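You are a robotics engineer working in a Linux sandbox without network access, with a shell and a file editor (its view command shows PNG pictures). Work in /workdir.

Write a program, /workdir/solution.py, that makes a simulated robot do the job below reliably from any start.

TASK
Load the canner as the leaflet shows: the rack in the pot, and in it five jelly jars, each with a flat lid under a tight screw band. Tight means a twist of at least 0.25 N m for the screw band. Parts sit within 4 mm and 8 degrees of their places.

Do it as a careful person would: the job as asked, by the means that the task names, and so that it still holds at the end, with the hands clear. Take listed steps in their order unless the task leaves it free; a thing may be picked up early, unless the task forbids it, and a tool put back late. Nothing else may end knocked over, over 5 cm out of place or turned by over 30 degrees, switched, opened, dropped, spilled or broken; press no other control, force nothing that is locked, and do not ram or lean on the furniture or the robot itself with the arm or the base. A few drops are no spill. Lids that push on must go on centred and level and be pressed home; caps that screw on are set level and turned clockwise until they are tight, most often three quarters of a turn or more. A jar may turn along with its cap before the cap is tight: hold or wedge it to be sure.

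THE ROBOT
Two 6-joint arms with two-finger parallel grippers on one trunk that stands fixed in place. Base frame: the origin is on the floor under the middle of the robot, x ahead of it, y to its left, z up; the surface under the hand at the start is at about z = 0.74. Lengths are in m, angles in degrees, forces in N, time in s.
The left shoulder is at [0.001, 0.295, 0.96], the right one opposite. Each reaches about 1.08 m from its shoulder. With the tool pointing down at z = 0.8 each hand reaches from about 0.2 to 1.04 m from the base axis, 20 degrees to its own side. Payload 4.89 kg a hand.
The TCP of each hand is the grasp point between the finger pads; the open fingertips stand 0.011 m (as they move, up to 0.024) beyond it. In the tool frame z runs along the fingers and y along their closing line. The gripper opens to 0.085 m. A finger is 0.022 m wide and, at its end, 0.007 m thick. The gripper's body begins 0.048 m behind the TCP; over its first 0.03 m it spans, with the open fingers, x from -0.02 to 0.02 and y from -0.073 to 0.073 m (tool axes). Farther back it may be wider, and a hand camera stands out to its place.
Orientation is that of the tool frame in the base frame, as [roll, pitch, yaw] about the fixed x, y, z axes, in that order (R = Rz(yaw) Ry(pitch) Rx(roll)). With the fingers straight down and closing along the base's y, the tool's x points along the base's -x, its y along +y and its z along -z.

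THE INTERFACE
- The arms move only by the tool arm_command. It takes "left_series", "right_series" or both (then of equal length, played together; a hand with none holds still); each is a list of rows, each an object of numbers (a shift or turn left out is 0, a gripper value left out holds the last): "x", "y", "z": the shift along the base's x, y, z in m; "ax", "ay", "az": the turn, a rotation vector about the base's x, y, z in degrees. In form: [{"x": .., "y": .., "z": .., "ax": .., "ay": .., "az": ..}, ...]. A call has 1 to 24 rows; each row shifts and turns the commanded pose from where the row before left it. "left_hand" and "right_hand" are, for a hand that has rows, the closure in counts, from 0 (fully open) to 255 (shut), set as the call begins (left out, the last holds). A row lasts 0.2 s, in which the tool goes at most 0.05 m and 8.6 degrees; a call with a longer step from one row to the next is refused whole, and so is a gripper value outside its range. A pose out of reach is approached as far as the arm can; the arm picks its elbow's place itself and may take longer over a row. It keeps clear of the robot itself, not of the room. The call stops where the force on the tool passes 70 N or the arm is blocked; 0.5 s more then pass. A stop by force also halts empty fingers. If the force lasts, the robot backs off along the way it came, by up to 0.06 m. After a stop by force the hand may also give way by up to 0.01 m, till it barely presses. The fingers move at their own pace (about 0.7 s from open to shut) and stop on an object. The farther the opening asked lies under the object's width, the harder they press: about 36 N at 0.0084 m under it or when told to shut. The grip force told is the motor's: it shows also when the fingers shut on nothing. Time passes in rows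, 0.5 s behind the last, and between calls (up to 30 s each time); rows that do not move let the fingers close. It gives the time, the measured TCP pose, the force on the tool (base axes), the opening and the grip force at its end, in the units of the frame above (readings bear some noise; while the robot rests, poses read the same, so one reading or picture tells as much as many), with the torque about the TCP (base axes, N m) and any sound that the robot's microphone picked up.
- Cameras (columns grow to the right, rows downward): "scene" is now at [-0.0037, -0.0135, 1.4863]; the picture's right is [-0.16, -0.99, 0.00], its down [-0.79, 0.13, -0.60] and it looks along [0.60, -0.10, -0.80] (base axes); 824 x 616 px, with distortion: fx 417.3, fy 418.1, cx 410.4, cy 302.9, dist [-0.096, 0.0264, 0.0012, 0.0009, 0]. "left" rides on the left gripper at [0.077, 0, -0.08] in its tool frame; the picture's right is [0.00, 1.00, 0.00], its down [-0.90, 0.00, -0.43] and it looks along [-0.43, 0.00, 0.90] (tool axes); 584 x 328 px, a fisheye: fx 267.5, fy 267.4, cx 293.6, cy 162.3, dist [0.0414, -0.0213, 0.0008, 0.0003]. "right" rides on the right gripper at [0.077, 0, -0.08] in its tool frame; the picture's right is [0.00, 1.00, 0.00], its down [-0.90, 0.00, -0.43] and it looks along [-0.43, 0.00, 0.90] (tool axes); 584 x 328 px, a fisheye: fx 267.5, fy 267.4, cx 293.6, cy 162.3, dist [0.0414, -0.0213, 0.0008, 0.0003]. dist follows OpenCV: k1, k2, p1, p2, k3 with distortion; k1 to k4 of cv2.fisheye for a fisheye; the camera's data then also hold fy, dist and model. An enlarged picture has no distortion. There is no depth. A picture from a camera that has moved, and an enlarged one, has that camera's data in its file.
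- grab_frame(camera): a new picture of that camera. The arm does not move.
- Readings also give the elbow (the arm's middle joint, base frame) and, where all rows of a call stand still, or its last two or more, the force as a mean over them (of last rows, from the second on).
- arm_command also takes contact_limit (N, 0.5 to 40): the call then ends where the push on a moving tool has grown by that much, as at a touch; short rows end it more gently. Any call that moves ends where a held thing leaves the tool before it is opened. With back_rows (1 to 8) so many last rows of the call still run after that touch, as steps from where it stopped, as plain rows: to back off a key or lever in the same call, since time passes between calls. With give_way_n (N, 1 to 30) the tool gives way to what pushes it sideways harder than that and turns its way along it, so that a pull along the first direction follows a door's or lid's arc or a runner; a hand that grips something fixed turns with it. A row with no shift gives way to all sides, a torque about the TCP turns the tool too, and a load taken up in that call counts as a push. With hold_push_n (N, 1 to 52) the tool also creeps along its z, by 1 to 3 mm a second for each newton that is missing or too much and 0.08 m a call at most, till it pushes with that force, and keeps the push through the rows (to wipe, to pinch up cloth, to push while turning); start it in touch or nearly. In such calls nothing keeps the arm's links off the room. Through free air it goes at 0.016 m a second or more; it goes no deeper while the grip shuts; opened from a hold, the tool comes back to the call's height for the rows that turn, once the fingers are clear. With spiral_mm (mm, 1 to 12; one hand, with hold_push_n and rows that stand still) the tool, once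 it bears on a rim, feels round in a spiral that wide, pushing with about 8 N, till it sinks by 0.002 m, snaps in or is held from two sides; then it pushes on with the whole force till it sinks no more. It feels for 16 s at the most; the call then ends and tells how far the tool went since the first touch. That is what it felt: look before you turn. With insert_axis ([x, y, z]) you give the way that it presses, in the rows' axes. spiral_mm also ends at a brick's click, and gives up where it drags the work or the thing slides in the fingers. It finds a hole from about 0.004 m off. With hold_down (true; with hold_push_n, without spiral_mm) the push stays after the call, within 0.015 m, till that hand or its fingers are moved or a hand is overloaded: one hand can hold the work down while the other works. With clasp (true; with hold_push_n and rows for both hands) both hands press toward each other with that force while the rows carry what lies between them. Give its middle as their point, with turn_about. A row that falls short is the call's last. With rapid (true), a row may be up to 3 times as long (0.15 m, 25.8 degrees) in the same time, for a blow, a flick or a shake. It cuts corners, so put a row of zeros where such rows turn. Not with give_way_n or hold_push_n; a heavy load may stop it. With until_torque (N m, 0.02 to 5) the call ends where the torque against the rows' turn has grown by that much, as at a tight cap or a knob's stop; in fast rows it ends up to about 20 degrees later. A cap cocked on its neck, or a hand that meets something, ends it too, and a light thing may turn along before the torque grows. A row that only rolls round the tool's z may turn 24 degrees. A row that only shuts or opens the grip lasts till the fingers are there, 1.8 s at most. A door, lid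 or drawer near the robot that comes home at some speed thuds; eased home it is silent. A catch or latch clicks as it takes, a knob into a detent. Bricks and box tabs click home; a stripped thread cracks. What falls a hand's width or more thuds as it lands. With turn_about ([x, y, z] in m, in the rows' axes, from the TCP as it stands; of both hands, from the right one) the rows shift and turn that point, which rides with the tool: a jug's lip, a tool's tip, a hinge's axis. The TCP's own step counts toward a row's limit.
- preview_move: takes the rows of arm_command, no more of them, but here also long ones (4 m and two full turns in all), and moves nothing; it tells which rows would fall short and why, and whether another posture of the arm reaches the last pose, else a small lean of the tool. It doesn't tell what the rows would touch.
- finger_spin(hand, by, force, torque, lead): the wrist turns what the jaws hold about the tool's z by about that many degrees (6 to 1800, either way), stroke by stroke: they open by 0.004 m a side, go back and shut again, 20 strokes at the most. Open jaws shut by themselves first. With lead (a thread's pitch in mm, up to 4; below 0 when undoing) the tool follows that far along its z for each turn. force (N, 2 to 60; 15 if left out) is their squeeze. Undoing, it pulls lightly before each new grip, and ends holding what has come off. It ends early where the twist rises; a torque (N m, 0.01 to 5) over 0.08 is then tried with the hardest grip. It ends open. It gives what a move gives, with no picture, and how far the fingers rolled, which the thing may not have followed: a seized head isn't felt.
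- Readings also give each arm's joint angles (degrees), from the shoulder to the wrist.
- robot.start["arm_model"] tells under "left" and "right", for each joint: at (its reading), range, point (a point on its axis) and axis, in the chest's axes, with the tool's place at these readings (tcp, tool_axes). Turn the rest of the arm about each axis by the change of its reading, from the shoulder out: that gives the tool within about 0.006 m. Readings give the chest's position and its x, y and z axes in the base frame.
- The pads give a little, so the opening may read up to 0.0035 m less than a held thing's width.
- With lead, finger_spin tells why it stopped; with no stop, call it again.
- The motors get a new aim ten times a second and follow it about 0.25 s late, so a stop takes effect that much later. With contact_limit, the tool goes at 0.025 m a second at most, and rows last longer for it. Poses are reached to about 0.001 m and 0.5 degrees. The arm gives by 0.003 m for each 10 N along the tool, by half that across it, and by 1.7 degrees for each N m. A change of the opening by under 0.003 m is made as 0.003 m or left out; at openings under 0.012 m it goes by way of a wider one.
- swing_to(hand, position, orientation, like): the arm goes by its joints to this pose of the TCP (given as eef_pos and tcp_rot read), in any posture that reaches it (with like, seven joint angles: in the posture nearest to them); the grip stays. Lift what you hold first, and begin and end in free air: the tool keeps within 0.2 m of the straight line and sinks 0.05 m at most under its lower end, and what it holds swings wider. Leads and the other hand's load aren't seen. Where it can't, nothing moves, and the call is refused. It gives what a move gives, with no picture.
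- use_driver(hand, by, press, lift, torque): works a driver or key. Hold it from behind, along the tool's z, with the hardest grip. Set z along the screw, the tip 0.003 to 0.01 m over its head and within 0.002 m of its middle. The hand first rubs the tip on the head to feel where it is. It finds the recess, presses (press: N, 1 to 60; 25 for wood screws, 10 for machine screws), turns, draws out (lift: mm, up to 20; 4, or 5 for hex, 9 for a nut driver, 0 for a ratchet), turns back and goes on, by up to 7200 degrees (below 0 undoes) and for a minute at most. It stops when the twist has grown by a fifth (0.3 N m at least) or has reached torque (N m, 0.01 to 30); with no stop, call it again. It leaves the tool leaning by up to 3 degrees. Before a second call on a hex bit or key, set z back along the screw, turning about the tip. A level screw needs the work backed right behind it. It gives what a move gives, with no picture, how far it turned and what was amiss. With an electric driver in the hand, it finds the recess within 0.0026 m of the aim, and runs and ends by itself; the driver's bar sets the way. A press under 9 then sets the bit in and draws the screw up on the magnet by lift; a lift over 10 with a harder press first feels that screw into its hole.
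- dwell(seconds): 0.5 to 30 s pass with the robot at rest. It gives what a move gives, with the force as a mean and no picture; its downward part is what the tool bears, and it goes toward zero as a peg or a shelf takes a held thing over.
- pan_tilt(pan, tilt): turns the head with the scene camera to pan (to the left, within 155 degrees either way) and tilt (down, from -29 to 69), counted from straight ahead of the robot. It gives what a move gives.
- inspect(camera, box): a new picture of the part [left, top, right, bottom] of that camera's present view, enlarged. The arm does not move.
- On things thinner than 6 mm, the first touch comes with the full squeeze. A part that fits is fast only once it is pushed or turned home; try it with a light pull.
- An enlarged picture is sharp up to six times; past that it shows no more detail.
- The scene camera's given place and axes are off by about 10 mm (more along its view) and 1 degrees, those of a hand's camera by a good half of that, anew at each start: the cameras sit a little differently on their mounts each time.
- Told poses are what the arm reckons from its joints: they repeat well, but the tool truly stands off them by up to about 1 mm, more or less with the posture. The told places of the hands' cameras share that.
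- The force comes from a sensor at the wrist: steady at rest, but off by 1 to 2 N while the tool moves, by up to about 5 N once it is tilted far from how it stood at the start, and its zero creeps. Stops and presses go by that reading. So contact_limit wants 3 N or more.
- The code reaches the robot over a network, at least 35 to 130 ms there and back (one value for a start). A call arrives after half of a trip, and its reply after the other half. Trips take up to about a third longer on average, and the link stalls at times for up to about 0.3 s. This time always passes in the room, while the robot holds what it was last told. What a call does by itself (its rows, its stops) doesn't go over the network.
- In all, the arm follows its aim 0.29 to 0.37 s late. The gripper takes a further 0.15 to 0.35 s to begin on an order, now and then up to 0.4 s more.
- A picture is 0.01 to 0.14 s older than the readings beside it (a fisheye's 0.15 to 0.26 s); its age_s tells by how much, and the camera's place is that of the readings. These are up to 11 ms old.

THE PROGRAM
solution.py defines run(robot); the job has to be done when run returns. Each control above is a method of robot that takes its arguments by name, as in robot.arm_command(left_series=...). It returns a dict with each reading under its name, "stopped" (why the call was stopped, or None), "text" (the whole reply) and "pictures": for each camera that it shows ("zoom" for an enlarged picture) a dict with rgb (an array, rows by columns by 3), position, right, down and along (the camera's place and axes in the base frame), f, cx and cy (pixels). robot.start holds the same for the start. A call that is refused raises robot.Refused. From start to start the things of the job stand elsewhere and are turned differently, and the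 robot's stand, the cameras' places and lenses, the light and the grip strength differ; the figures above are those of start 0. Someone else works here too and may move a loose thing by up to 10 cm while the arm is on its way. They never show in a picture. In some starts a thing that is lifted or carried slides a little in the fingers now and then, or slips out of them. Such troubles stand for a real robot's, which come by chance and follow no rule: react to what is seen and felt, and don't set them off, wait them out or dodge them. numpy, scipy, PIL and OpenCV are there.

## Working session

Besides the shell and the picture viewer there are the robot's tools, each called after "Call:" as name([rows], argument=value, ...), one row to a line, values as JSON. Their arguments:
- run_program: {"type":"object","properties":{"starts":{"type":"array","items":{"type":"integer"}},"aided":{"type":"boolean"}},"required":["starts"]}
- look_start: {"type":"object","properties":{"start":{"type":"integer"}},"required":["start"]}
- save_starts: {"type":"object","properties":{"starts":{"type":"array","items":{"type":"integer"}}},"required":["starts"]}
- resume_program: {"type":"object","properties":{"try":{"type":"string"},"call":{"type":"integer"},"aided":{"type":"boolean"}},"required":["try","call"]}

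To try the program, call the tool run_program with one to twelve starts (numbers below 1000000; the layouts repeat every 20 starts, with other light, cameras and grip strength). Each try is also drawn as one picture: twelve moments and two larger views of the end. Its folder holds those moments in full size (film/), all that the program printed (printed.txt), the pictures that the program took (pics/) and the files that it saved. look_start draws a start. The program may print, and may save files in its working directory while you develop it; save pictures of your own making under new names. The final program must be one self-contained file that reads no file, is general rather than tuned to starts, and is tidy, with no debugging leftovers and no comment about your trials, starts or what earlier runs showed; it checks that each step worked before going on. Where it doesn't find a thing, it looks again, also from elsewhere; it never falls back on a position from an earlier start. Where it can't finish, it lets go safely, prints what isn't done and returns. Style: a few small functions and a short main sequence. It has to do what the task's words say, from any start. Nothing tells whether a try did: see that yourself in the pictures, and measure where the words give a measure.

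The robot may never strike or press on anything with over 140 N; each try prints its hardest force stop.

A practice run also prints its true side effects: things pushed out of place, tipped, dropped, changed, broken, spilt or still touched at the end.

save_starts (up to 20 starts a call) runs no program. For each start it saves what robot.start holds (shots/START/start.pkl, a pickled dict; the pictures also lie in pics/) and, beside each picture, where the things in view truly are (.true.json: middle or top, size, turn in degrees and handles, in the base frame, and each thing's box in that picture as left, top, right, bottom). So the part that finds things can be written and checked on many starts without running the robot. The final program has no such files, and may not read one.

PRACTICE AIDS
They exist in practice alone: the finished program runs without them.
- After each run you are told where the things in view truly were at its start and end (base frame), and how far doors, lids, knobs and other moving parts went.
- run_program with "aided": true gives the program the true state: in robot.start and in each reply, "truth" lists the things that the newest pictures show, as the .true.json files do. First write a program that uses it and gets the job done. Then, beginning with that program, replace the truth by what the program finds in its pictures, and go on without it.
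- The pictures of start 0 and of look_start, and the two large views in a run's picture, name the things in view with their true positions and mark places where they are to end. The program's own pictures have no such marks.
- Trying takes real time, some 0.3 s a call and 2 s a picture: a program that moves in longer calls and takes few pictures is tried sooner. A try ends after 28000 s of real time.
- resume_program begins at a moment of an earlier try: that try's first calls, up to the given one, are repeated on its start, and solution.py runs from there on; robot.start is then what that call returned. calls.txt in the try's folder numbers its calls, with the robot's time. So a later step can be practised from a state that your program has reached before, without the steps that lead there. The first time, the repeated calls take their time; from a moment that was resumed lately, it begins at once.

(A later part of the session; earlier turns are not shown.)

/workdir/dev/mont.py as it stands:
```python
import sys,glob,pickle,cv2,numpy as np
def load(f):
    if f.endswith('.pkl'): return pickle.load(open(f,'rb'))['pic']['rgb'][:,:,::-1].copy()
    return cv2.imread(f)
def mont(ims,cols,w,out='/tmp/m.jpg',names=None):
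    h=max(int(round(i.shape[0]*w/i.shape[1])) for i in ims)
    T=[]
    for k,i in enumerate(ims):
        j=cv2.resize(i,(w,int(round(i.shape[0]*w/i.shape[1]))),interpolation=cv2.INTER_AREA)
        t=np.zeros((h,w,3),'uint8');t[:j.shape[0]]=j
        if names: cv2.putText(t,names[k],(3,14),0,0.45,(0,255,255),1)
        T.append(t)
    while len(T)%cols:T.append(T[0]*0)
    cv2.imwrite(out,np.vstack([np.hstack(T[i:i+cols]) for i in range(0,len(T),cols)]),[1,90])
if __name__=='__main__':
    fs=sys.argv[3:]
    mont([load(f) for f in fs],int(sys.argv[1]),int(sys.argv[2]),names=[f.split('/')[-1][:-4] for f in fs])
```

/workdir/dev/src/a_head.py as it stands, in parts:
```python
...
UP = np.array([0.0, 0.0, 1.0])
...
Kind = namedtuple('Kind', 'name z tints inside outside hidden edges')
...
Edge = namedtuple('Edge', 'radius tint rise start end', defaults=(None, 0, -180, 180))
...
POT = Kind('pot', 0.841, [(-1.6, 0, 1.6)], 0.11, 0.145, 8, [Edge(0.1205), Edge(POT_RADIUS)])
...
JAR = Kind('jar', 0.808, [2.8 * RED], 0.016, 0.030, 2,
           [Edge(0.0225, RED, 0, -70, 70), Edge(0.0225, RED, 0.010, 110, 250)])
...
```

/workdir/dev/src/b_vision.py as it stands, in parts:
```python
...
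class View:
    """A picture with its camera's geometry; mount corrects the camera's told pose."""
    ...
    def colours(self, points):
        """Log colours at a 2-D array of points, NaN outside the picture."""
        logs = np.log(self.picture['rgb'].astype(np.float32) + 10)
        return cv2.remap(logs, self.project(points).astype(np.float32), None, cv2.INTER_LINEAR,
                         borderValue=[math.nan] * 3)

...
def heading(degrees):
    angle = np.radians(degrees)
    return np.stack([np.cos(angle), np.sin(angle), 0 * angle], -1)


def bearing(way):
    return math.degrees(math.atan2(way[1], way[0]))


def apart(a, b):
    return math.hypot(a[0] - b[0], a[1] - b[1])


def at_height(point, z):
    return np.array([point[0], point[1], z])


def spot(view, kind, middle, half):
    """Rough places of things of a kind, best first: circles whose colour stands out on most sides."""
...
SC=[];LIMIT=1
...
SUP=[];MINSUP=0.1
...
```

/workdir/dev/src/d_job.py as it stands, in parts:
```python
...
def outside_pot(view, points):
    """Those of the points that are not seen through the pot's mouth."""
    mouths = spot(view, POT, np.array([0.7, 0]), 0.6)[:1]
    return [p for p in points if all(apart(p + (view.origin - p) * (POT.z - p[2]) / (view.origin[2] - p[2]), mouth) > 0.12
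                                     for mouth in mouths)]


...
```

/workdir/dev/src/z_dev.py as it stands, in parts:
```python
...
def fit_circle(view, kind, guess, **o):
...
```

View /workdir/start0/pics/000_scene.png

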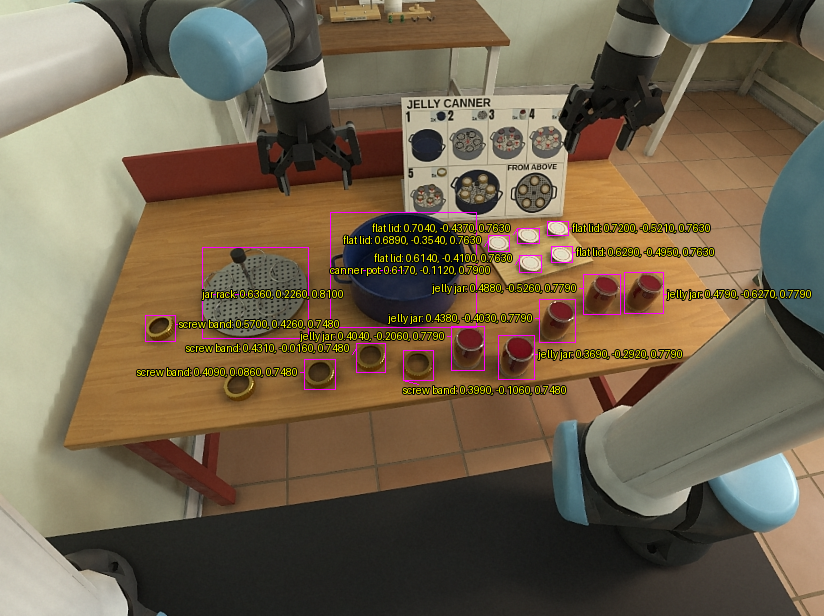

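```bash
cd /workdir/runs/013_start17 && cut -c1-220 log.txt | tail -110
```

```text
     fit pot {'window': 0.015} [ 0.8062 -0.0659  0.841 ] sup 0.58 spot [1.41] err(away,side,z) [-1.1  0.6  0.5] tilt 0
     handles 81.0 err 0
     fit rack [ 0.8071 -0.0644  0.754 ] -8.9 195 err [0.1 0.6 0. ] 0.1
  # rack off [ 0.0008  0.0016 -0.087 ] 0.1385108915591431
  30   46.9 l 14  [0.4499, 0.4202, 1.0993] d [-0.1  0.2 -0.7] [179.9, 0.1, 179.8] F [0.3, -0.4, -0.1] T [0.05, 0.04, 0.01] w 0.06 0.1   
  31 PIC scene grab search/overviews/scene
  32   50.3 r 13  [0.8111, -0.053, 1.0004] d [ 0.5 -0.5  0.4] [179.8, 0.1, -163.3] F [-0.5, -0.7, 0.7] T [0.13, -0.1, -0.01] w 0.0852 0.1   
  33 PIC right grab _run_code/calibrate/look_from
     fit rack [ 0.8083 -0.069   0.754 ] -9.1 190 err [ 1.3 -4.   0. ] -0.1
  34   53.5 r 11  [0.8142, -0.0681, 0.9263] d [ 0.5 -0.6  1.3] [179.9, 0.2, -89.6] F [-0.1, -0.4, 1.0] T [0.06, -0.02, 0.01] w 0.0852 0.0   
  35 PIC right grab _run_code/calibrate/look_from
     fit rack [ 0.8109 -0.0637  0.754 ] -9.1 190 err [3.9 1.3 0. ] -0.1
  36   56.7 r 11  [0.8081, -0.0647, 0.9254] d [ 0.3 -0.3  0.4] [-180.0, 0.0, -164.0] F [-0.6, -0.5, 0.8] T [0.09, -0.09, 0.02] w 0.0852 0.1   
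  37 PIC right grab _run_code/calibrate/look_from
     fit rack [ 0.8082 -0.068   0.754 ] -9.1 182 err [ 1.2 -3.   0. ] -0.1
  38   59.8 r 11  [0.811, -0.0715, 0.9256] d [ 0.1 -1.2  0.6] [-179.9, 0.0, 120.4] F [-0.7, -0.6, 0.4] T [0.1, -0.1, 0.0] w 0.0852 0.0   
  39 PIC right grab _run_code/calibrate/look_from
     fit rack [ 0.8032 -0.0659  0.754 ] -9.1 185 err [-3.8 -0.9  0. ] -0.1
     mount [ 3.  -0.6  4.7] [0.05 0.21 0.24] misfit 0.4
     fit rack [ 0.8069 -0.0637  0.754 ] -9.2 186 err [-0.1  1.3  0. ] -0.2
  40 PIC scene grab search/overviews/scene
  # plan jar 0 [ 0.6037 -0.1619  0.808 ] (np.float64(167.5309898398475), -4) (np.float64(169.0014986403777), -4)
  41   66.5 r 24 {'hand': 34} [0.6379, -0.1483, 0.9256] d [-1.1 -2.3  0.6] [179.9, -3.5, -51.9] F [-0.8, -0.4, 1.1] T [0.07, -0.1, 0.02] w 0.0739 0.1   
  42   68.3 r 6 {'hand': 34} [0.6028, -0.1642, 0.9258] d [-0.4 -2.4  0.8] [-179.9, -4.0, -12.8] F [-0.3, -0.2, 0.4] T [0.04, -0.03, 0.0] w 0.0744 0.1   
  43 PIC right grab _run_code/place/pick
     fit jar  [ 0.5924 -0.1709  0.808 ] sup 0.61 spot [3.17] err(away,side,z) [ 0.6 -0.   0. ] tilt 0
  # plan jar 0 [ 0.593 -0.171  0.808] (np.float64(141.87418624066515), -4) (np.float64(169.0014986403777), -4)
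  44   70.3 r 5 {'hand': 34} [0.5917, -0.1727, 0.9263] d [-0.9 -2.   1.3] [-179.9, -4.0, -38.3] F [0.2, 0.2, 0.3] T [-0.02, 0.03, 0.0] w 0.0744 0.1   
  45   71.6 r 3  [0.5912, -0.1725, 0.8488] d [-1.4 -1.8  0.8] [-179.9, -4.0, -38.2] F [0.7, -0.5, 1.1] T [0.08, 0.12, 0.02] w 0.0739 0.1   
  46 PIC right grab _run_code/place/pick
     fit jar  [ 0.5911 -0.1691  0.808 ] sup 0.46 spot [3.1] err(away,side,z) [ 2.7 -0.1  0. ] tilt 0
  47   72.8 r 2  [0.5909, -0.1725, 0.8442] d [-1.7 -1.8  1.2] [-179.9, -4.0, -38.2] F [-0.2, 0.2, 1.2] T [-0.01, -0.02, 0.01] w 0.0739 0.3   
  48   75.3 r 9 {'contact_limit': 5} [0.5915, -0.1726, 0.8054] d [-1.1 -1.9  0.4] [-179.9, -4.0, -38.2] F [-0.1, -1.0, 1.3] T [0.17, -0.01, 0.03] w 0.0739 0.1   
  49   76.6 r 1 {'hand': 112} [0.5916, -0.1725, 0.8059] d [-1.  -1.8  0.9] [-179.8, -4.0, -38.3] F [0.19, -0.52, 1.64] T [0.1, -0.11, 0.01] w 0.0569 18.3   
  50   78.1 r 4  [0.5909, -0.1725, 0.9259] d [-1.7 -1.8  0.9] [-179.9, -3.9, -38.2] F [0.0, -0.7, -2.7] T [0.11, -0.01, 0.0] w 0.0569 18.4   
  51   80.6 r 9  [0.8823, -0.0808, 0.9252] d [-1.3 -2.4  0.2] [179.9, -4.2, -11.2] F [-0.1, -0.6, -2.1] T [0.09, -0.01, 0.01] w 0.0569 18.3   
  52 PIC right grab _run_module_as_main/_run_code/place
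     fit jar {'free_height': True} [ 0.8867 -0.0817  0.9331] sup 0.80 spot [3.1] err(away,side,z) [-3.7 -0.1  6.1] tilt 0
  # in hand [ 0.0001 -0.0022 -0.0003]
     fit rack [ 0.8073 -0.0628  0.754 ] -9.3 84 err [0.3 2.2 0. ] -0.3
  53   82.1 r 3  [0.8825, -0.0801, 0.855] d [-1.2 -2.7  0.1] [179.9, -4.2, -11.3] F [-0.5, -0.1, -1.9] T [0.03, -0.07, 0.02] w 0.0569 18.5   
  54 PIC right insp _run_module_as_main/_run_code/place
  # low
  55   83.6 r 9 {'contact_limit': 4} [0.8826, -0.0799, 0.8478] d [-1.1 -2.5 31.9] [179.8, -4.2, -11.3] F [0.1, -0.1, -1.7] T [0.03, 0.03, -0.01] w 0.0569 18.2 stopped in row 4 (right hand): the force on the tool changed 
  # left 0.02790000000000004
  56   84.9 r 1 {'hand': 46} [0.8827, -0.0798, 0.8479] d [0.1 0.1 0.1] [179.8, -4.2, -11.3] F [0.42, 0.44, 0.07] T [0.06, 0.02, -0.01] w 0.0696 0.4   
  57   86.2 r 3  [0.882, -0.0796, 0.9257] d [-0.6  0.3  0.7] [-179.7, -4.0, -11.3] F [0.4, -0.2, 0.1] T [0.05, 0.03, -0.01] w 0.0696 0.0   
  58 PIC right grab _run_module_as_main/_run_code/place
     fit rack [ 0.8078 -0.0607  0.754 ] -8.5 155 err [0.8 1.3 0. ] -0.5
     fit jar  [ 0.8899 -0.068   0.822 ] sup 0.13 spot [3.1] err(away,side,z) [ -4.8   3.2 -13. ] tilt 24
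  # placed [0.0027 0.0124 0.    ]
  59 PIC scene grab search/overviews/scene
  60   92.2 r 23  [0.4486, -0.4201, 1.1006] d [-1.4 -0.1  0.6] [-179.9, 0.2, 179.9] F [0.1, 0.3, 0.3] T [-0.04, 0.01, 0.01] w 0.0696 0.1   
  61 PIC scene grab search/overviews/scene
  # plan jar 1 [ 0.6112 -0.2463  0.808 ] (np.float64(-115.91096800981983), -4) (np.float64(-114.89372095448354), -4)
  62   96.9 r 16 {'hand': 34} [0.6094, -0.2477, 0.9252] d [-1.6 -0.9  0.2] [-179.7, -3.9, 63.7] F [0.5, -0.4, 1.0] T [0.05, 0.08, 0.0] w 0.0737 0.1   
  63 PIC right grab _run_code/place/pick
     fit jar  [ 0.5994 -0.2541  0.808 ] sup 0.61 spot [3.31] err(away,side,z) [-0.5 -1.   0. ] tilt 0
  # plan jar 1 [ 0.6   -0.255  0.808] (np.float64(-116.73741057244662), -4) (np.float64(-114.89372095448354), -4)
  64   98.4 r 3  [0.5981, -0.257, 0.8484] d [-1.6 -1.5  0.4] [-179.8, -3.9, 63.3] F [0.2, 0.0, -0.1] T [0.02, 0.01, -0.01] w 0.0737 0.0   
  65 PIC right grab _run_code/place/pick
     fit jar  [ 0.5985 -0.2541  0.808 ] sup 0.43 spot [2.56] err(away,side,z) [-0.  -1.7  0. ] tilt 0
  66   99.6 r 2  [0.5982, -0.2572, 0.8432] d [-1.5 -1.7  0.2] [-179.8, -3.9, 63.3] F [-0.3, -0.4, 0.9] T [0.05, -0.05, 0.01] w 0.0737 0.0   
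  67  102.2 r 9 {'contact_limit': 5} [0.5984, -0.2568, 0.8053] d [-1.3 -1.3  0.3] [-179.8, -3.9, 63.3] F [0.1, -0.1, 1.3] T [0.01, 0.02, 0.0] w 0.0737 0.0   
  68  103.7 r 1 {'hand': 112} [0.5985, -0.2569, 0.8055] d [-1.2 -1.4  0.5] [-179.8, -3.9, 63.3] F [0.12, -0.18, 1.42] T [-0.06, -0.11, 0.01] w 0.0581 21.4   
  69  105.2 r 4  [0.5986, -0.2568, 0.9255] d [-1.1 -1.3  0.5] [-179.8, -3.9, 63.3] F [0.3, -0.5, -2.5] T [0.07, 0.05, -0.01] w 0.0581 21.2   
  70  107.9 r 10  [0.8394, 0.0057, 0.9252] d [-1.7 -1.5  0.2] [-179.9, -3.9, 64.7] F [-0.3, -0.6, -2.9] T [0.09, -0.04, 0.0] w 0.0581 21.8   
  71 PIC right grab _run_module_as_main/_run_code/place
     fit jar {'free_height': True} [0.8445 0.0135 0.9355] sup 0.66 spot [2.56] err(away,side,z) [-6.4  0.6  7.5] tilt 0
  # in hand [0.0002 0.0004 0.0003]
     fit rack [ 0.8061 -0.0613  0.754 ] -8.5 66 err [-0.9  0.7  0. ] -0.5
  72  109.4 r 3  [0.8378, 0.0058, 0.8552] d [-1.7 -0.8  0.7] [-179.9, -3.9, 64.7] F [0.2, -0.8, -2.8] T [0.1, 0.04, 0.01] w 0.0581 21.4   
  73 PIC right insp _run_module_as_main/_run_code/place
  # low
  74  112.0 r 9 {'contact_limit': 4} [0.8385, 0.006, 0.8196] d [-1.  -0.6  4.1] [-179.9, -3.9, 64.7] F [-0.1, -0.4, -2.2] T [0.05, -0.02, -0.01] w 0.0581 21.5 stopped in row 9 (right hand): the force on the tool changed 
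  # left 9.999999999999246e-05
  75  113.3 r 1 {'hand': 46} [0.8385, 0.006, 0.8197] d [0.  0.  0.1] [-179.9, -3.9, 64.7] F [-0.18, -0.42, -0.29] T [0.05, -0.03, 0.0] w 0.0703 0.0   
  76  114.8 r 4  [0.8387, 0.0058, 0.9246] d [ 0.2 -0.2 -0.4] [-179.9, -3.9, 64.7] F [0.0, -0.2, 0.6] T [0.02, 0.01, 0.01] w 0.0703 0.1   
  77 PIC right grab _run_module_as_main/_run_code/place
     fit rack [ 0.8064 -0.0608  0.754 ] -8.5 149 err [-0.6  1.2  0. ] -0.5
     fit jar  [0.84  0.009 0.822] sup 0.76 spot [2.56] err(away,side,z) [-0.9 -0.4  0. ] tilt 0
  # placed [-0.0009 -0.0006  0.    ]
  78 PIC scene grab search/overviews/scene
  # trouble place there is no room for the hand
  79 PIC scene grab search/overviews/scene
  # trouble place there is no room for the hand
  80 PIC scene grab search/overviews/scene
  # trouble place there is no room for the hand
Traceback (most recent call last):
  File "solution.py", line 805, in run
    (globals().get('experiment') or _run)(Spy(robot))
    ~~~~~~~~~~~~~~~~~~~~~~~~~~~~~~~~~~~~~^^^^^^^^^^^^
  File "solution.py", line 674, in run
    retry(arm, place, kind, canner, number)
    ~~~~~^^^^^^^^^^^^^^^^^^^^^^^^^^^^^^^^^^
  File "solution.py", line 506, in retry
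    return step(arm, *args)
  File "solution.py", line 636, in place
    offset, taking, setting = pick(arm, kind, canner, number)
                              ~~~~^^^^^^^^^^^^^^^^^^^^^^^^^^^
  File "solution.py", line 604, in pick
    taking, setting = plan_carry(arm, grip, centre, surroundings(view, kind, centre, canner),
                      ~~~~~~~~~~^^^^^^^^^^^^^^^^^^^^^^^^^^^^^^^^^^^^^^^^^^^^^^^^^^^^^^^^^^^^^
  File "solution.py", line 398, in plan_carry
    raise Trouble('there is no room for the hand')
<run_path>.Trouble: there is no room for the hand

real time 701.919198513031 cpu 7.49739632
```

```bash
cd /workdir/dev && cat t2.py | head -40; cat > dv.py <<'EOF'
import pickle, glob, sys, importlib.util, os
import numpy as np, cv2
np.set_printoptions(precision=4, suppress=True, linewidth=200)
src = ''.join(open('/workdir/dev/src/'+f).read() for f in ('a_head.py','b_vision.py','c_arm.py','d_job.py'))
def NOTE(*a): pass
exec(compile(src, 'src', 'exec'))
NAMES = dict(jar='jelly jar', lid='flat lid', band='screw band', pot='canner pot', rack='jar rack')
def load(f):
    d = pickle.load(open(f,'rb')); d['pic']['rgb'] = cv2.imdecode(d['pic']['rgb'], 1)
    d['view'] = View(d['pic'], d['mount'] if d['mount'] is not None else np.zeros(6)); return d
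def save(rgb, name='/tmp/m.png', s=1):
    cv2.imwrite(name, cv2.resize(np.ascontiguousarray(rgb[..., ::-1]), None, fx=s, fy=s, interpolation=cv2.INTER_CUBIC))
def things(d, name): return [t for t in d['truth'] if t['name']==NAMES[name]]
EOF
cat > /tmp/a.py <<'EOF'
exec(open('/workdir/dev/dv.py').read())
d=load('/workdir/runs/013_start17/v0078.pkl'); v=d['view']
f=spot(v,JAR,np.array([0.7,0]),0.85); print(np.array(f), SC); print(np.array(outside_pot(v,f)))
print([t['centre'] for t in things(d,'jar')]); print(spot(v,POT,np.array([0.7,0]),0.6), SC)
save(d['pic']['rgb'])
EOF
python3 /tmp/a.py
```

```text
import pickle,json,glob,time,sys
exec(open('src/a_head.py').read()+open('src/b_vision.py').read())
np.set_printoptions(precision=4,suppress=True,linewidth=150)
def ld(run,pat): return [pickle.load(open(f,'rb')) for f in sorted(glob.glob(f'/workdir/runs/{run}/shot_*{pat}.pkl'))]
if __name__=='__main__':
  for run,c,yaw in [('004_start0',(0.636,0.226),-86),('004_start3',(0.679,0.312),3),('004_start14',(0.733,0.272),-37)]:
   for tag in ('rack','rackz'):
    S=[]
    for s in ld(run,tag):
        t0=time.time()
        v=View(s['pic']);r=spot(v,RACK,np.array(c),0.15);sc=SC[:]
        m,sup=fit_circle(v,RACK,r[0],0.015)
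        rk=fit_rack(v,m)
        print(run,tag,s['p'],np.round(sc,2),r[0][:2]-c,m[:2]-c,'%.2f'%sup,rk.centre[:2]-c,'%.1f'%((rk.yaw-yaw-90+180)%360-180),len(rk.dots),'%.1fs'%(time.time()-t0))
        S.append((s['pic'],rk))
    mt,e=fit_mount(S);print('   mount',mt[:3],np.degrees(mt[3:]),e,np.array(FIT[6:8])-c)
    pickle.dump(mt,open(f'/tmp/mount_{run}.pkl','wb'))
[[0.8737 0.0256 0.808 ]
 [0.8175 0.0181 0.808 ]] [np.float32(2.1668372), np.float32(1.1915464)]
[[0.8737 0.0256 0.808 ]
 [0.8175 0.0181 0.808 ]]
[[0.887, -0.063, 0.806], [0.84, 0.008, 0.793], [0.704, -0.359, 0.779], [0.749, -0.618, 0.779], [0.692, -0.477, 0.779]]
[] []
```

View /tmp/m.png

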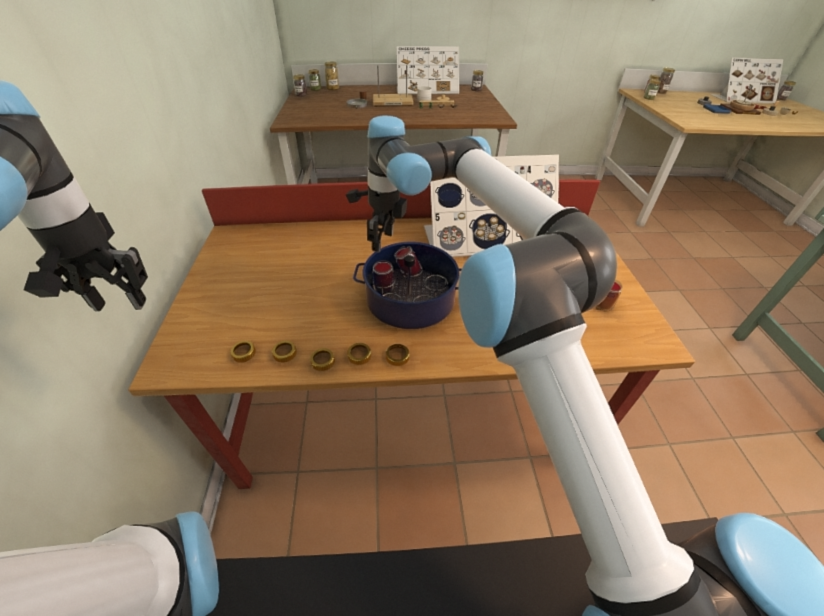

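```bash
cd /workdir/dev && cat > /tmp/a.py <<'EOF'
exec(open('/workdir/dev/dv.py').read())
ims=[]
for n in (43,46,52,77):
    d=load('/workdir/runs/013_start17/v%04d.pkl'%n); ims.append(d['pic']['rgb'])
top=np.vstack([np.hstack(ims[:2]),np.hstack(ims[2:])])
z=[load('/workdir/runs/013_start17/v%04d.pkl'%n)['pic']['rgb'] for n in (54,73)]
print([a.shape for a in z], load('/workdir/runs/013_start17/v0054.pkl')['pic']['f'])
z=np.hstack([cv2.resize(a,(584,584)) for a in z])
save(np.vstack([top,z]))
import json
for s in range(20):
    T=json.load(open(glob.glob(f'/workdir/shots/{s}/pics/*scene*.true.json')[0]))
    T=T if isinstance(T,list) else T.get('things',T)
    print(s,[(t['centre'],t['yaw']) for t in T if t['name']=='canner pot'], end='; ')
EOF
python3 /tmp/a.py; cut -c1-200 /workdir/runs/013_start1/log.txt | sed -n 20,50p
```

```text
[(584, 584, 3), (584, 584, 3)] 530.3
0 [([0.617, -0.112, 0.79], -86.0)]; 1 [([0.806, -0.011, 0.79], -87.0)]; 2 [([0.641, 0.017, 0.79], -94.0)]; 3 [([0.7, 0.007, 0.79], -87.0)]; 4 [([0.712, -0.02, 0.79], -91.0)]; 5 [([0.763, 0.08, 0.79], -84.0)]; 6 [([0.759, 0.062, 0.79], -85.0)]; 7 [([0.76, 0.087, 0.79], 90.0)]; 8 [([0.642, 0.0, 0.79], -90.0)]; 9 [([0.763, -0.077, 0.79], -81.0)]; 10 [([0.598, 0.117, 0.79], 180.0)]; 11 [([0.672, -0.05, 0.79], -84.0)]; 12 [([0.781, 0.01, 0.79], -91.0)]; 13 [([0.772, -0.088, 0.79], -92.0)]; 14 [([0.593, -0.073, 0.79], -88.0)]; 15 [([0.744, -0.139, 0.79], -90.0)]; 16 [([0.638, -0.077, 0.79], -94.0)]; 17 [([0.807, -0.067, 0.79], -99.0)]; 18 [([0.636, -0.118, 0.79], -93.0)]; 19 [([0.72, 0.022, 0.79], -97.0)];   14 PIC left grab _run_code/load_rack/look_from
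     fit pot {'window': 0.015} [ 0.8055 -0.0108  0.841 ] sup 0.55 spot [2.05] err(away,side,z) [-0.5 -0.2  0.5] tilt 0
     handles 94.0 err 1
  15   22.1 l 8 {'hand': 76} [0.8864, 0.3171, 0.9249] d [-0.5  0.4 -0.1] [179.9, -0.1, -177.9] F [-0.3, 0.1, -0.2] T [-0.02, -0.05, 0.0] w 0.0605 0.1   
  16 PIC left grab _run_module_as_main/_run_code/load_rack
     fit rack [0.8874 0.3172 0.75  ] -112.0 191 err [-0.6 -0.8  0. ] 1.0
  17   23.4 l 2  [0.8864, 0.3181, 0.9078] d [-1.   0.9 -0.2] [179.8, -0.1, -177.9] F [-0.1, 0.4, 0.2] T [-0.05, -0.03, 0.01] w 0.0605 0.1   
  18   25.6 l 8 {'contact_limit': 5} [0.8867, 0.3176, 0.8769] d [-0.7  0.4 -0.1] [179.8, -0.1, -177.9] F [-0.6, 0.0, 0.6] T [0.0, -0.1, 0.01] w 0.0605 0.1   
  19   27.1 l 1 {'hand': 211} [0.8867, 0.3177, 0.8769] d [-0.7  0.5 -0.1] [179.8, -0.1, -177.9] F [-0.66, 0.21, 0.72] T [0.24, 0.0, 0.07] w 0.0277 28.2   
  20   28.3 l 4  [0.8867, 0.3179, 0.9941] d [-0.7  0.7 -0.9] [179.8, -0.1, -177.9] F [-0.3, 0.1, -0.3] T [-0.01, -0.05, -0.01] w 0.0148 0.0 stopped in row 4 (left hand): the held thing left the tool; 
  21   29.8 l 1 {'hand': 76} [0.8865, 0.3178, 0.9943] d [-0.2 -0.1  0.2] [179.8, -0.1, -177.9] F [-0.39, 0.16, 0.08] T [0.0, -0.05, 0.0] w 0.0601 0.1   
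  # trouble load_rack the rack slipped out
  22 PIC scene grab search/overviews/scene
  23   32.1 l 8  [0.8194, 0.019, 0.9999] d [-0.3 -1.  -0.1] [179.8, 0.1, 161.5] F [-0.7, 0.3, -0.4] T [-0.05, -0.1, 0.0] w 0.0601 0.0   
  24 PIC left grab _run_code/load_rack/look_from
     fit pot {'window': 0.015} [ 0.8055 -0.0111  0.841 ] sup 0.51 spot [1.99] err(away,side,z) [-0.3 -0.4  0.5] tilt 0
     handles 94.0 err 1
  25   34.6 l 8 {'hand': 76} [0.887, 0.3167, 0.9249] d [ 0.1  0.  -0.1] [-179.9, 0.2, -177.9] F [-0.5, 0.3, 0.2] T [-0.04, -0.09, 0.0] w 0.0601 0.0   
  26 PIC left grab _run_module_as_main/_run_code/load_rack
     fit rack [0.8898 0.3173 0.75  ] -113.2 186 err [-0.2 -0.7  0. ] 0.8
  27   35.9 l 2  [0.8892, 0.3176, 0.908] d [-0.6  0.3  0. ] [-179.9, 0.2, -178.0] F [-0.5, 0.3, 0.4] T [-0.05, -0.08, 0.0] w 0.0601 0.0   
  28   38.1 l 8 {'contact_limit': 5} [0.889, 0.3175, 0.8775] d [-0.8  0.2  0.5] [-179.9, 0.2, -178.0] F [-0.5, -0.8, 0.4] T [0.12, -0.07, -0.01] w 0.0601 0.2   
  29   39.6 l 1 {'hand': 211} [0.889, 0.3175, 0.8775] d [-0.8  0.2  0.5] [-179.9, 0.2, -178.0] F [-0.31, -0.33, 0.58] T [-0.08, 0.11, 0.02] w 0.0277 28.1   
  30   41.0 l 4  [0.8895, 0.3175, 0.995] d [-0.3  0.2  0. ] [-179.9, 0.1, -178.0] F [-0.4, 0.4, -2.5] T [-0.04, -0.07, -0.01] w 0.0277 27.6   
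  31   43.6 l 9  [0.8059, -0.0117, 0.9949] d [ 0.4 -0.6 -0.1] [-179.8, 0.0, 154.2] F [-0.2, 0.8, -3.2] T [-0.11, -0.04, 0.0] w 0.0277 27.9   
  32 PIC left grab _run_module_as_main/_run_code/load_rack
  # rack over
  33   46.2 l 9 {'contact_limit': 5} [0.8058, -0.0122, 0.9599] d [ 0.3 -1.1 -0.1] [-179.8, 0.0, 154.2] F [-0.5, 0.3, -2.3] T [-0.05, -0.07, 0.01] w 0.0277 28.4   
  34   47.4 l 3  [0.8055, -0.0116, 0.8931] d [-0.  -0.5  0.1] [-179.8, 0.0, 154.2] F [-0.6, 0.8, -2.8] T [-0.13, -0.08, 0.0] w 0.0277 27.7   
  35   48.8 l 5 {'contact_limit': 5} [0.8058, -0.0118, 0.8877] d [ 0.3 -0.7 10.7] [-179.9, 0.0, 154.2] F [-0.6, 0.1, -2.2] T [-0.03, -0.13, 0.0] w 0.0277 28.4 stopped in row 4 (left hand): the force o
  36   50.2 l 1 {'hand': 76} [0.8058, -0.0118, 0.8877] d [0. 0. 0.] [-179.9, 0.0, 154.2] F [-0.52, 0.22, 0.03] T [-0.03, -0.13, 0.02] w 0.0601 0.0   
```

View /tmp/m.png

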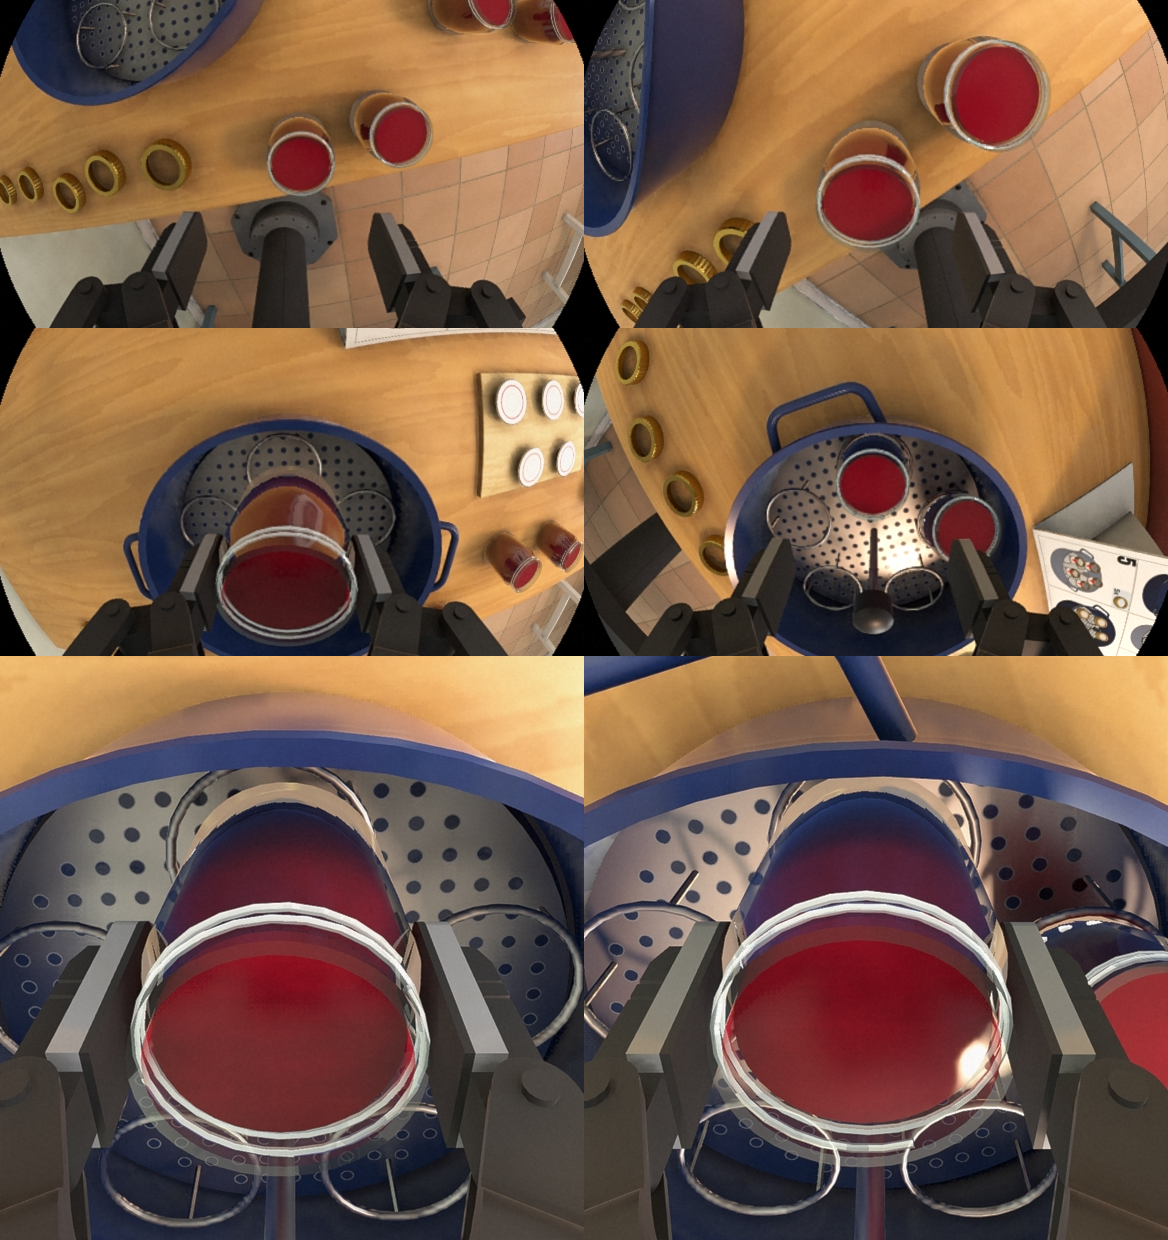

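```bash
cd /workdir/dev && grep -h "PIC right" ../runs/013_start1/log.txt | awk '{printf "%s:%s:%s ", $1,$4,$5}' | sed 's/_run_module_as_main\///g; s/_run_code\///g'; echo; cat > /tmp/a.py <<'EOF'
exec(open('/workdir/dev/dv.py').read())
# map of mean log-blue over (r,z) using true centre, for near and far arcs
rows=[]
for run,n in [('013_start17',46),('013_start17',54),('013_start17',73),('013_start17',65)]:
    d=load('/workdir/runs/%s/v%04d.pkl'%(run,n)); v=d['view']
    t=min(things(d,'jar'),key=lambda t:apart(t['centre'],d['p'])); c=np.array(t['centre']); top=c[2]+0.039
    print(n,c,d['p'],t['tilt'],t['size'])
    # free fit of a bright ridge circle with r fixed
    ang=np.arange(0,360,3.0); ways=heading(ang)
    out=[]
    for dz in np.arange(-0.014,0.004,0.001):
        rr=np.arange(0.018,0.034,0.0001)
        pts=at_height(c,top+dz)+rr[:,None,None]*heading(bearing(c-v.origin)+ang)
        out.append(v.colours(pts)[...,2])
    rows.append(np.hstack([np.nan_to_num(out[i]) for i in (4,7,10,12,14)]))
im=np.vstack(rows); im=((im-2.5)/3.1*255).clip(0,255).astype(np.uint8)
cv2.imwrite('/tmp/m.png',cv2.resize(im,None,fx=2,fy=1.6))
EOF
python3 /tmp/a.py
```

```text
43:grab:calibrate/look_from 45:grab:calibrate/look_from 47:grab:calibrate/look_from 49:grab:calibrate/look_from 52:grab:place/pick 55:grab:place/pick 61:grab:place 
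46 [ 0.593 -0.171  0.779] [0.5912, -0.1725, 0.8488] 0 [0.058, 0.058, 0.078]
54 [ 0.883 -0.08   0.828] [0.8825, -0.0801, 0.855] 0 [0.058, 0.058, 0.078]
73 [0.839 0.008 0.828] [0.8378, 0.0058, 0.8552] 0 [0.058, 0.058, 0.078]
65 [ 0.6   -0.255  0.779] [0.5981, -0.257, 0.8484] 0 [0.058, 0.058, 0.078]
```

View /tmp/m.png

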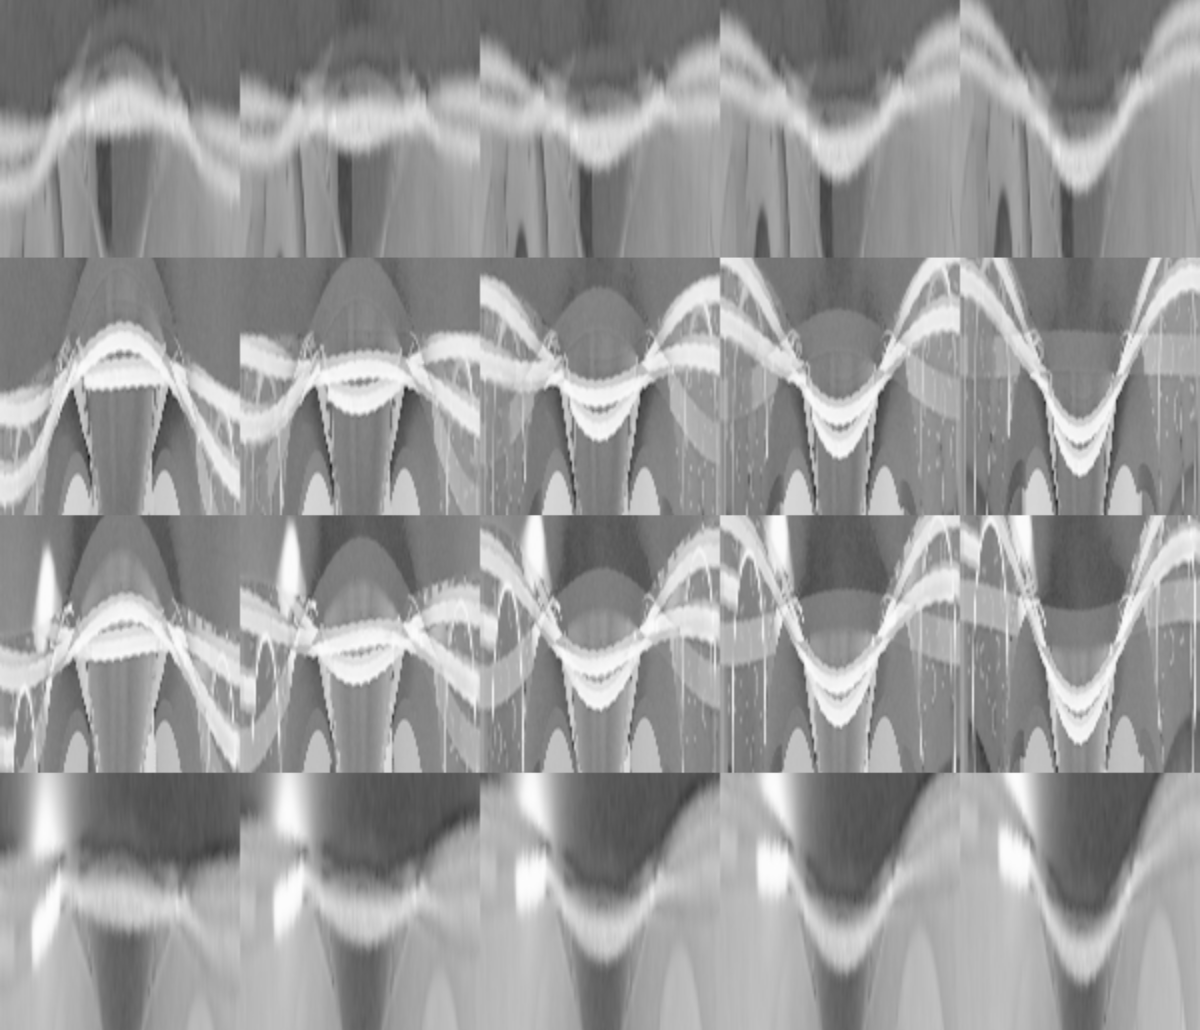

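```bash
cd /workdir/dev && cat g5.py; cut -c1-230 ../runs/012_start0/printed.txt | tail -40; sed -n '80,90p' ../runs/005_start0/calls.txt | cut -c1-200; tail -8 ../runs/005_start0/printed.txt | cut -c1-250
```

```text
from cam0 import *
from mont import mont
ims=[]
for s in [4,5,15]:
    st=pickle.load(open(f'/workdir/shots/{s}/start.pkl','rb'))
    cam=Cam(st['pictures']['scene'])
    im,g=cam.ortho(np.array([0.75,-0.05]),0.756,0.7,0.002)
    im=np.rot90(im[::-1],1)[150:520].copy()
    L=np.log(im.astype('float32')+10)
    ims.append(im[...,::-1])
    for w,k,o in [((-1,1,0),250,200),((-1,1.5,-0.5),300,128),]:
        ims.append(cv2.cvtColor(np.clip(L@np.array(w,'float32')*k+o,0,255).astype('uint8'),cv2.COLOR_GRAY2BGR))
mont(ims,3,660)
80 95.6 s arm_command
81 95.7 s inspect
82 98.8 s arm_command
83 100.0 s arm_command
84 101.0 s arm_command
85 101.2 s inspect
86 102.5 s arm_command
87 103.6 s arm_command
88 106.1 s arm_command
89 106.3 s inspect
```

```bash
cd /workdir/dev && cat > /tmp/a.py <<'EOF'
exec(open('/workdir/dev/dv.py').read())
W=np.array([0,0.5,0.5])
def mk(r,w,h):
    return Kind('jar',0.808,JAR.tints,0.016,0.03,2,[Edge(r+s*w,s*W,rise) for s in (-1,1) for rise in (0,h)])
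D=[load(f) for f in sorted(glob.glob('/workdir/runs/013_start1[7]/v*.pkl')+glob.glob('/workdir/runs/013_start1/v*.pkl'))]
D=[(d) for d in D if d['cam']=='right' and np.any(d['mount'])]
for r,w,h,dz in [(0.0252,0.0007,0.004,0),(0.0252,0.001,0.004,0)]:
  K=mk(r,w,h); print(r,w,h,dz)
  for d in D:
    v=d['view']
    for t in things(d,'jar'):
        c=np.array(t['centre'])+(0.029+dz)*UP
        if apart(c,d['p'])>0.11 or t['tilt']>3: continue
        held=d['w']<0.06 and apart(c,d['p'])<0.01
        g=c+[0.002,-0.002,0]
        e=fit_circle(v,K,g); s=SUP[0]; e2=fit_circle(v,K,g,free_height=True)
        a=bearing(c-v.origin); R=np.array([heading(a),heading(a+90),UP])
        if e is not None: print('Z' if d['zoom'] else ' ', 'held' if held else '    ','dist %.3f ang %2.0f'%(np.linalg.norm(c-v.origin),math.degrees(math.atan2(apart(c,v.origin),v.origin[2]-c[2]))),np.round(R@(e-c)*1000,1),'%.2f'%s,np.round(R@(e2-c)*1000,1),'%.2f'%SUP[0])
EOF
python3 /tmp/a.py
```

```text
0.0252 0.0007 0.004 0
       dist 0.193 ang 16 [-1.   0.2  0. ] 0.58 [-0.9  0.1  0.2] 0.58
       dist 0.134 ang 36 [-1.1  0.2  0. ] 0.48 [-0.5  0.5 -1.2] 0.48
  held dist 0.103 ang 50 [0.4 0.8 0. ] 0.48 [-2.5  0.9  4. ] 0.61
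       dist 0.212 ang 22 [-0.5 -0.1  0. ] 0.53 [-0.8 -0.   2.3] 0.53
       dist 0.222 ang 27 [-0.9 -1.3  0. ] 0.45 [-0.4 -1.2 -1. ] 0.45
       dist 0.139 ang 30 [1.4 0.4 0. ] 0.55 [-0.7  0.3  2.5] 0.64
       dist 0.134 ang 26 [-0.3 -1.4  0. ] 0.54 [-0.1 -1.3 -0.5] 0.54
  held dist 0.105 ang 41 [2.4 0.3 0. ] 0.59 [-1.8  0.1  3.2] 0.74
Z held dist 0.104 ang 41 [2.2 0.5 0. ] 0.65 [-1.   0.3  2. ] 0.75
       dist 0.213 ang 23 [-1.8 -1.   0. ] 0.48 [-1.3 -0.9 -1.3] 0.48
       dist 0.138 ang 30 [-1.8 -0.5  0. ] 0.46 [-1.8 -0.5  0. ] 0.46
  held dist 0.103 ang 41 [ 1.1 -0.7  0. ] 0.50 [-2.9 -0.   3.5] 0.65
Z held dist 0.103 ang 41 [-1.1  0.2  0. ] 0.50 [-3.2  1.   4.3] 0.64
       dist 0.194 ang 21 [-1.8 -0.6  0. ] 0.57 [-1.5 -0.5 -1.8] 0.58
0.0252 0.001 0.004 0
       dist 0.193 ang 16 [-0.9  0.2  0. ] 0.65 [-1.   0.2  1.5] 0.66
       dist 0.134 ang 36 [-1.5  0.2  0. ] 0.49 [-1.1  0.3 -0.7] 0.50
  held dist 0.103 ang 50 [0.4 0.5 0. ] 0.48 [-2.6  1.   4.3] 0.62
       dist 0.212 ang 22 [-0.2 -0.1  0. ] 0.61 [-0.7 -0.   1.8] 0.62
       dist 0.222 ang 27 [-0.5 -1.2  0. ] 0.50 [-0.2 -1.3 -0.7] 0.50
       dist 0.139 ang 30 [1.3 0.2 0. ] 0.57 [-0.6  0.2  2.3] 0.69
       dist 0.134 ang 26 [-0.1 -1.3  0. ] 0.58 [-0.1 -1.4  0.5] 0.58
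  held dist 0.105 ang 41 [2.5 0.2 0. ] 0.65 [-1.2  0.1  2.7] 0.78
Z held dist 0.104 ang 41 [2.1 0.7 0. ] 0.64 [-0.9  0.4  2.2] 0.75
       dist 0.213 ang 23 [-1.3 -1.1  0. ] 0.54 [-1.  -1.  -1.3] 0.54
       dist 0.138 ang 30 [-1.4 -0.4  0. ] 0.49 [-1.6 -0.4  0.7] 0.50
  held dist 0.103 ang 41 [-1.5 -0.9  0. ] 0.52 [-2.5 -0.1  3.2] 0.67
Z held dist 0.103 ang 41 [-1.1 -0.1  0. ] 0.49 [-2.8  0.5  4. ] 0.63
       dist 0.194 ang 21 [-1.7 -0.5  0. ] 0.64 [-1.4 -0.7 -1.7] 0.65
```

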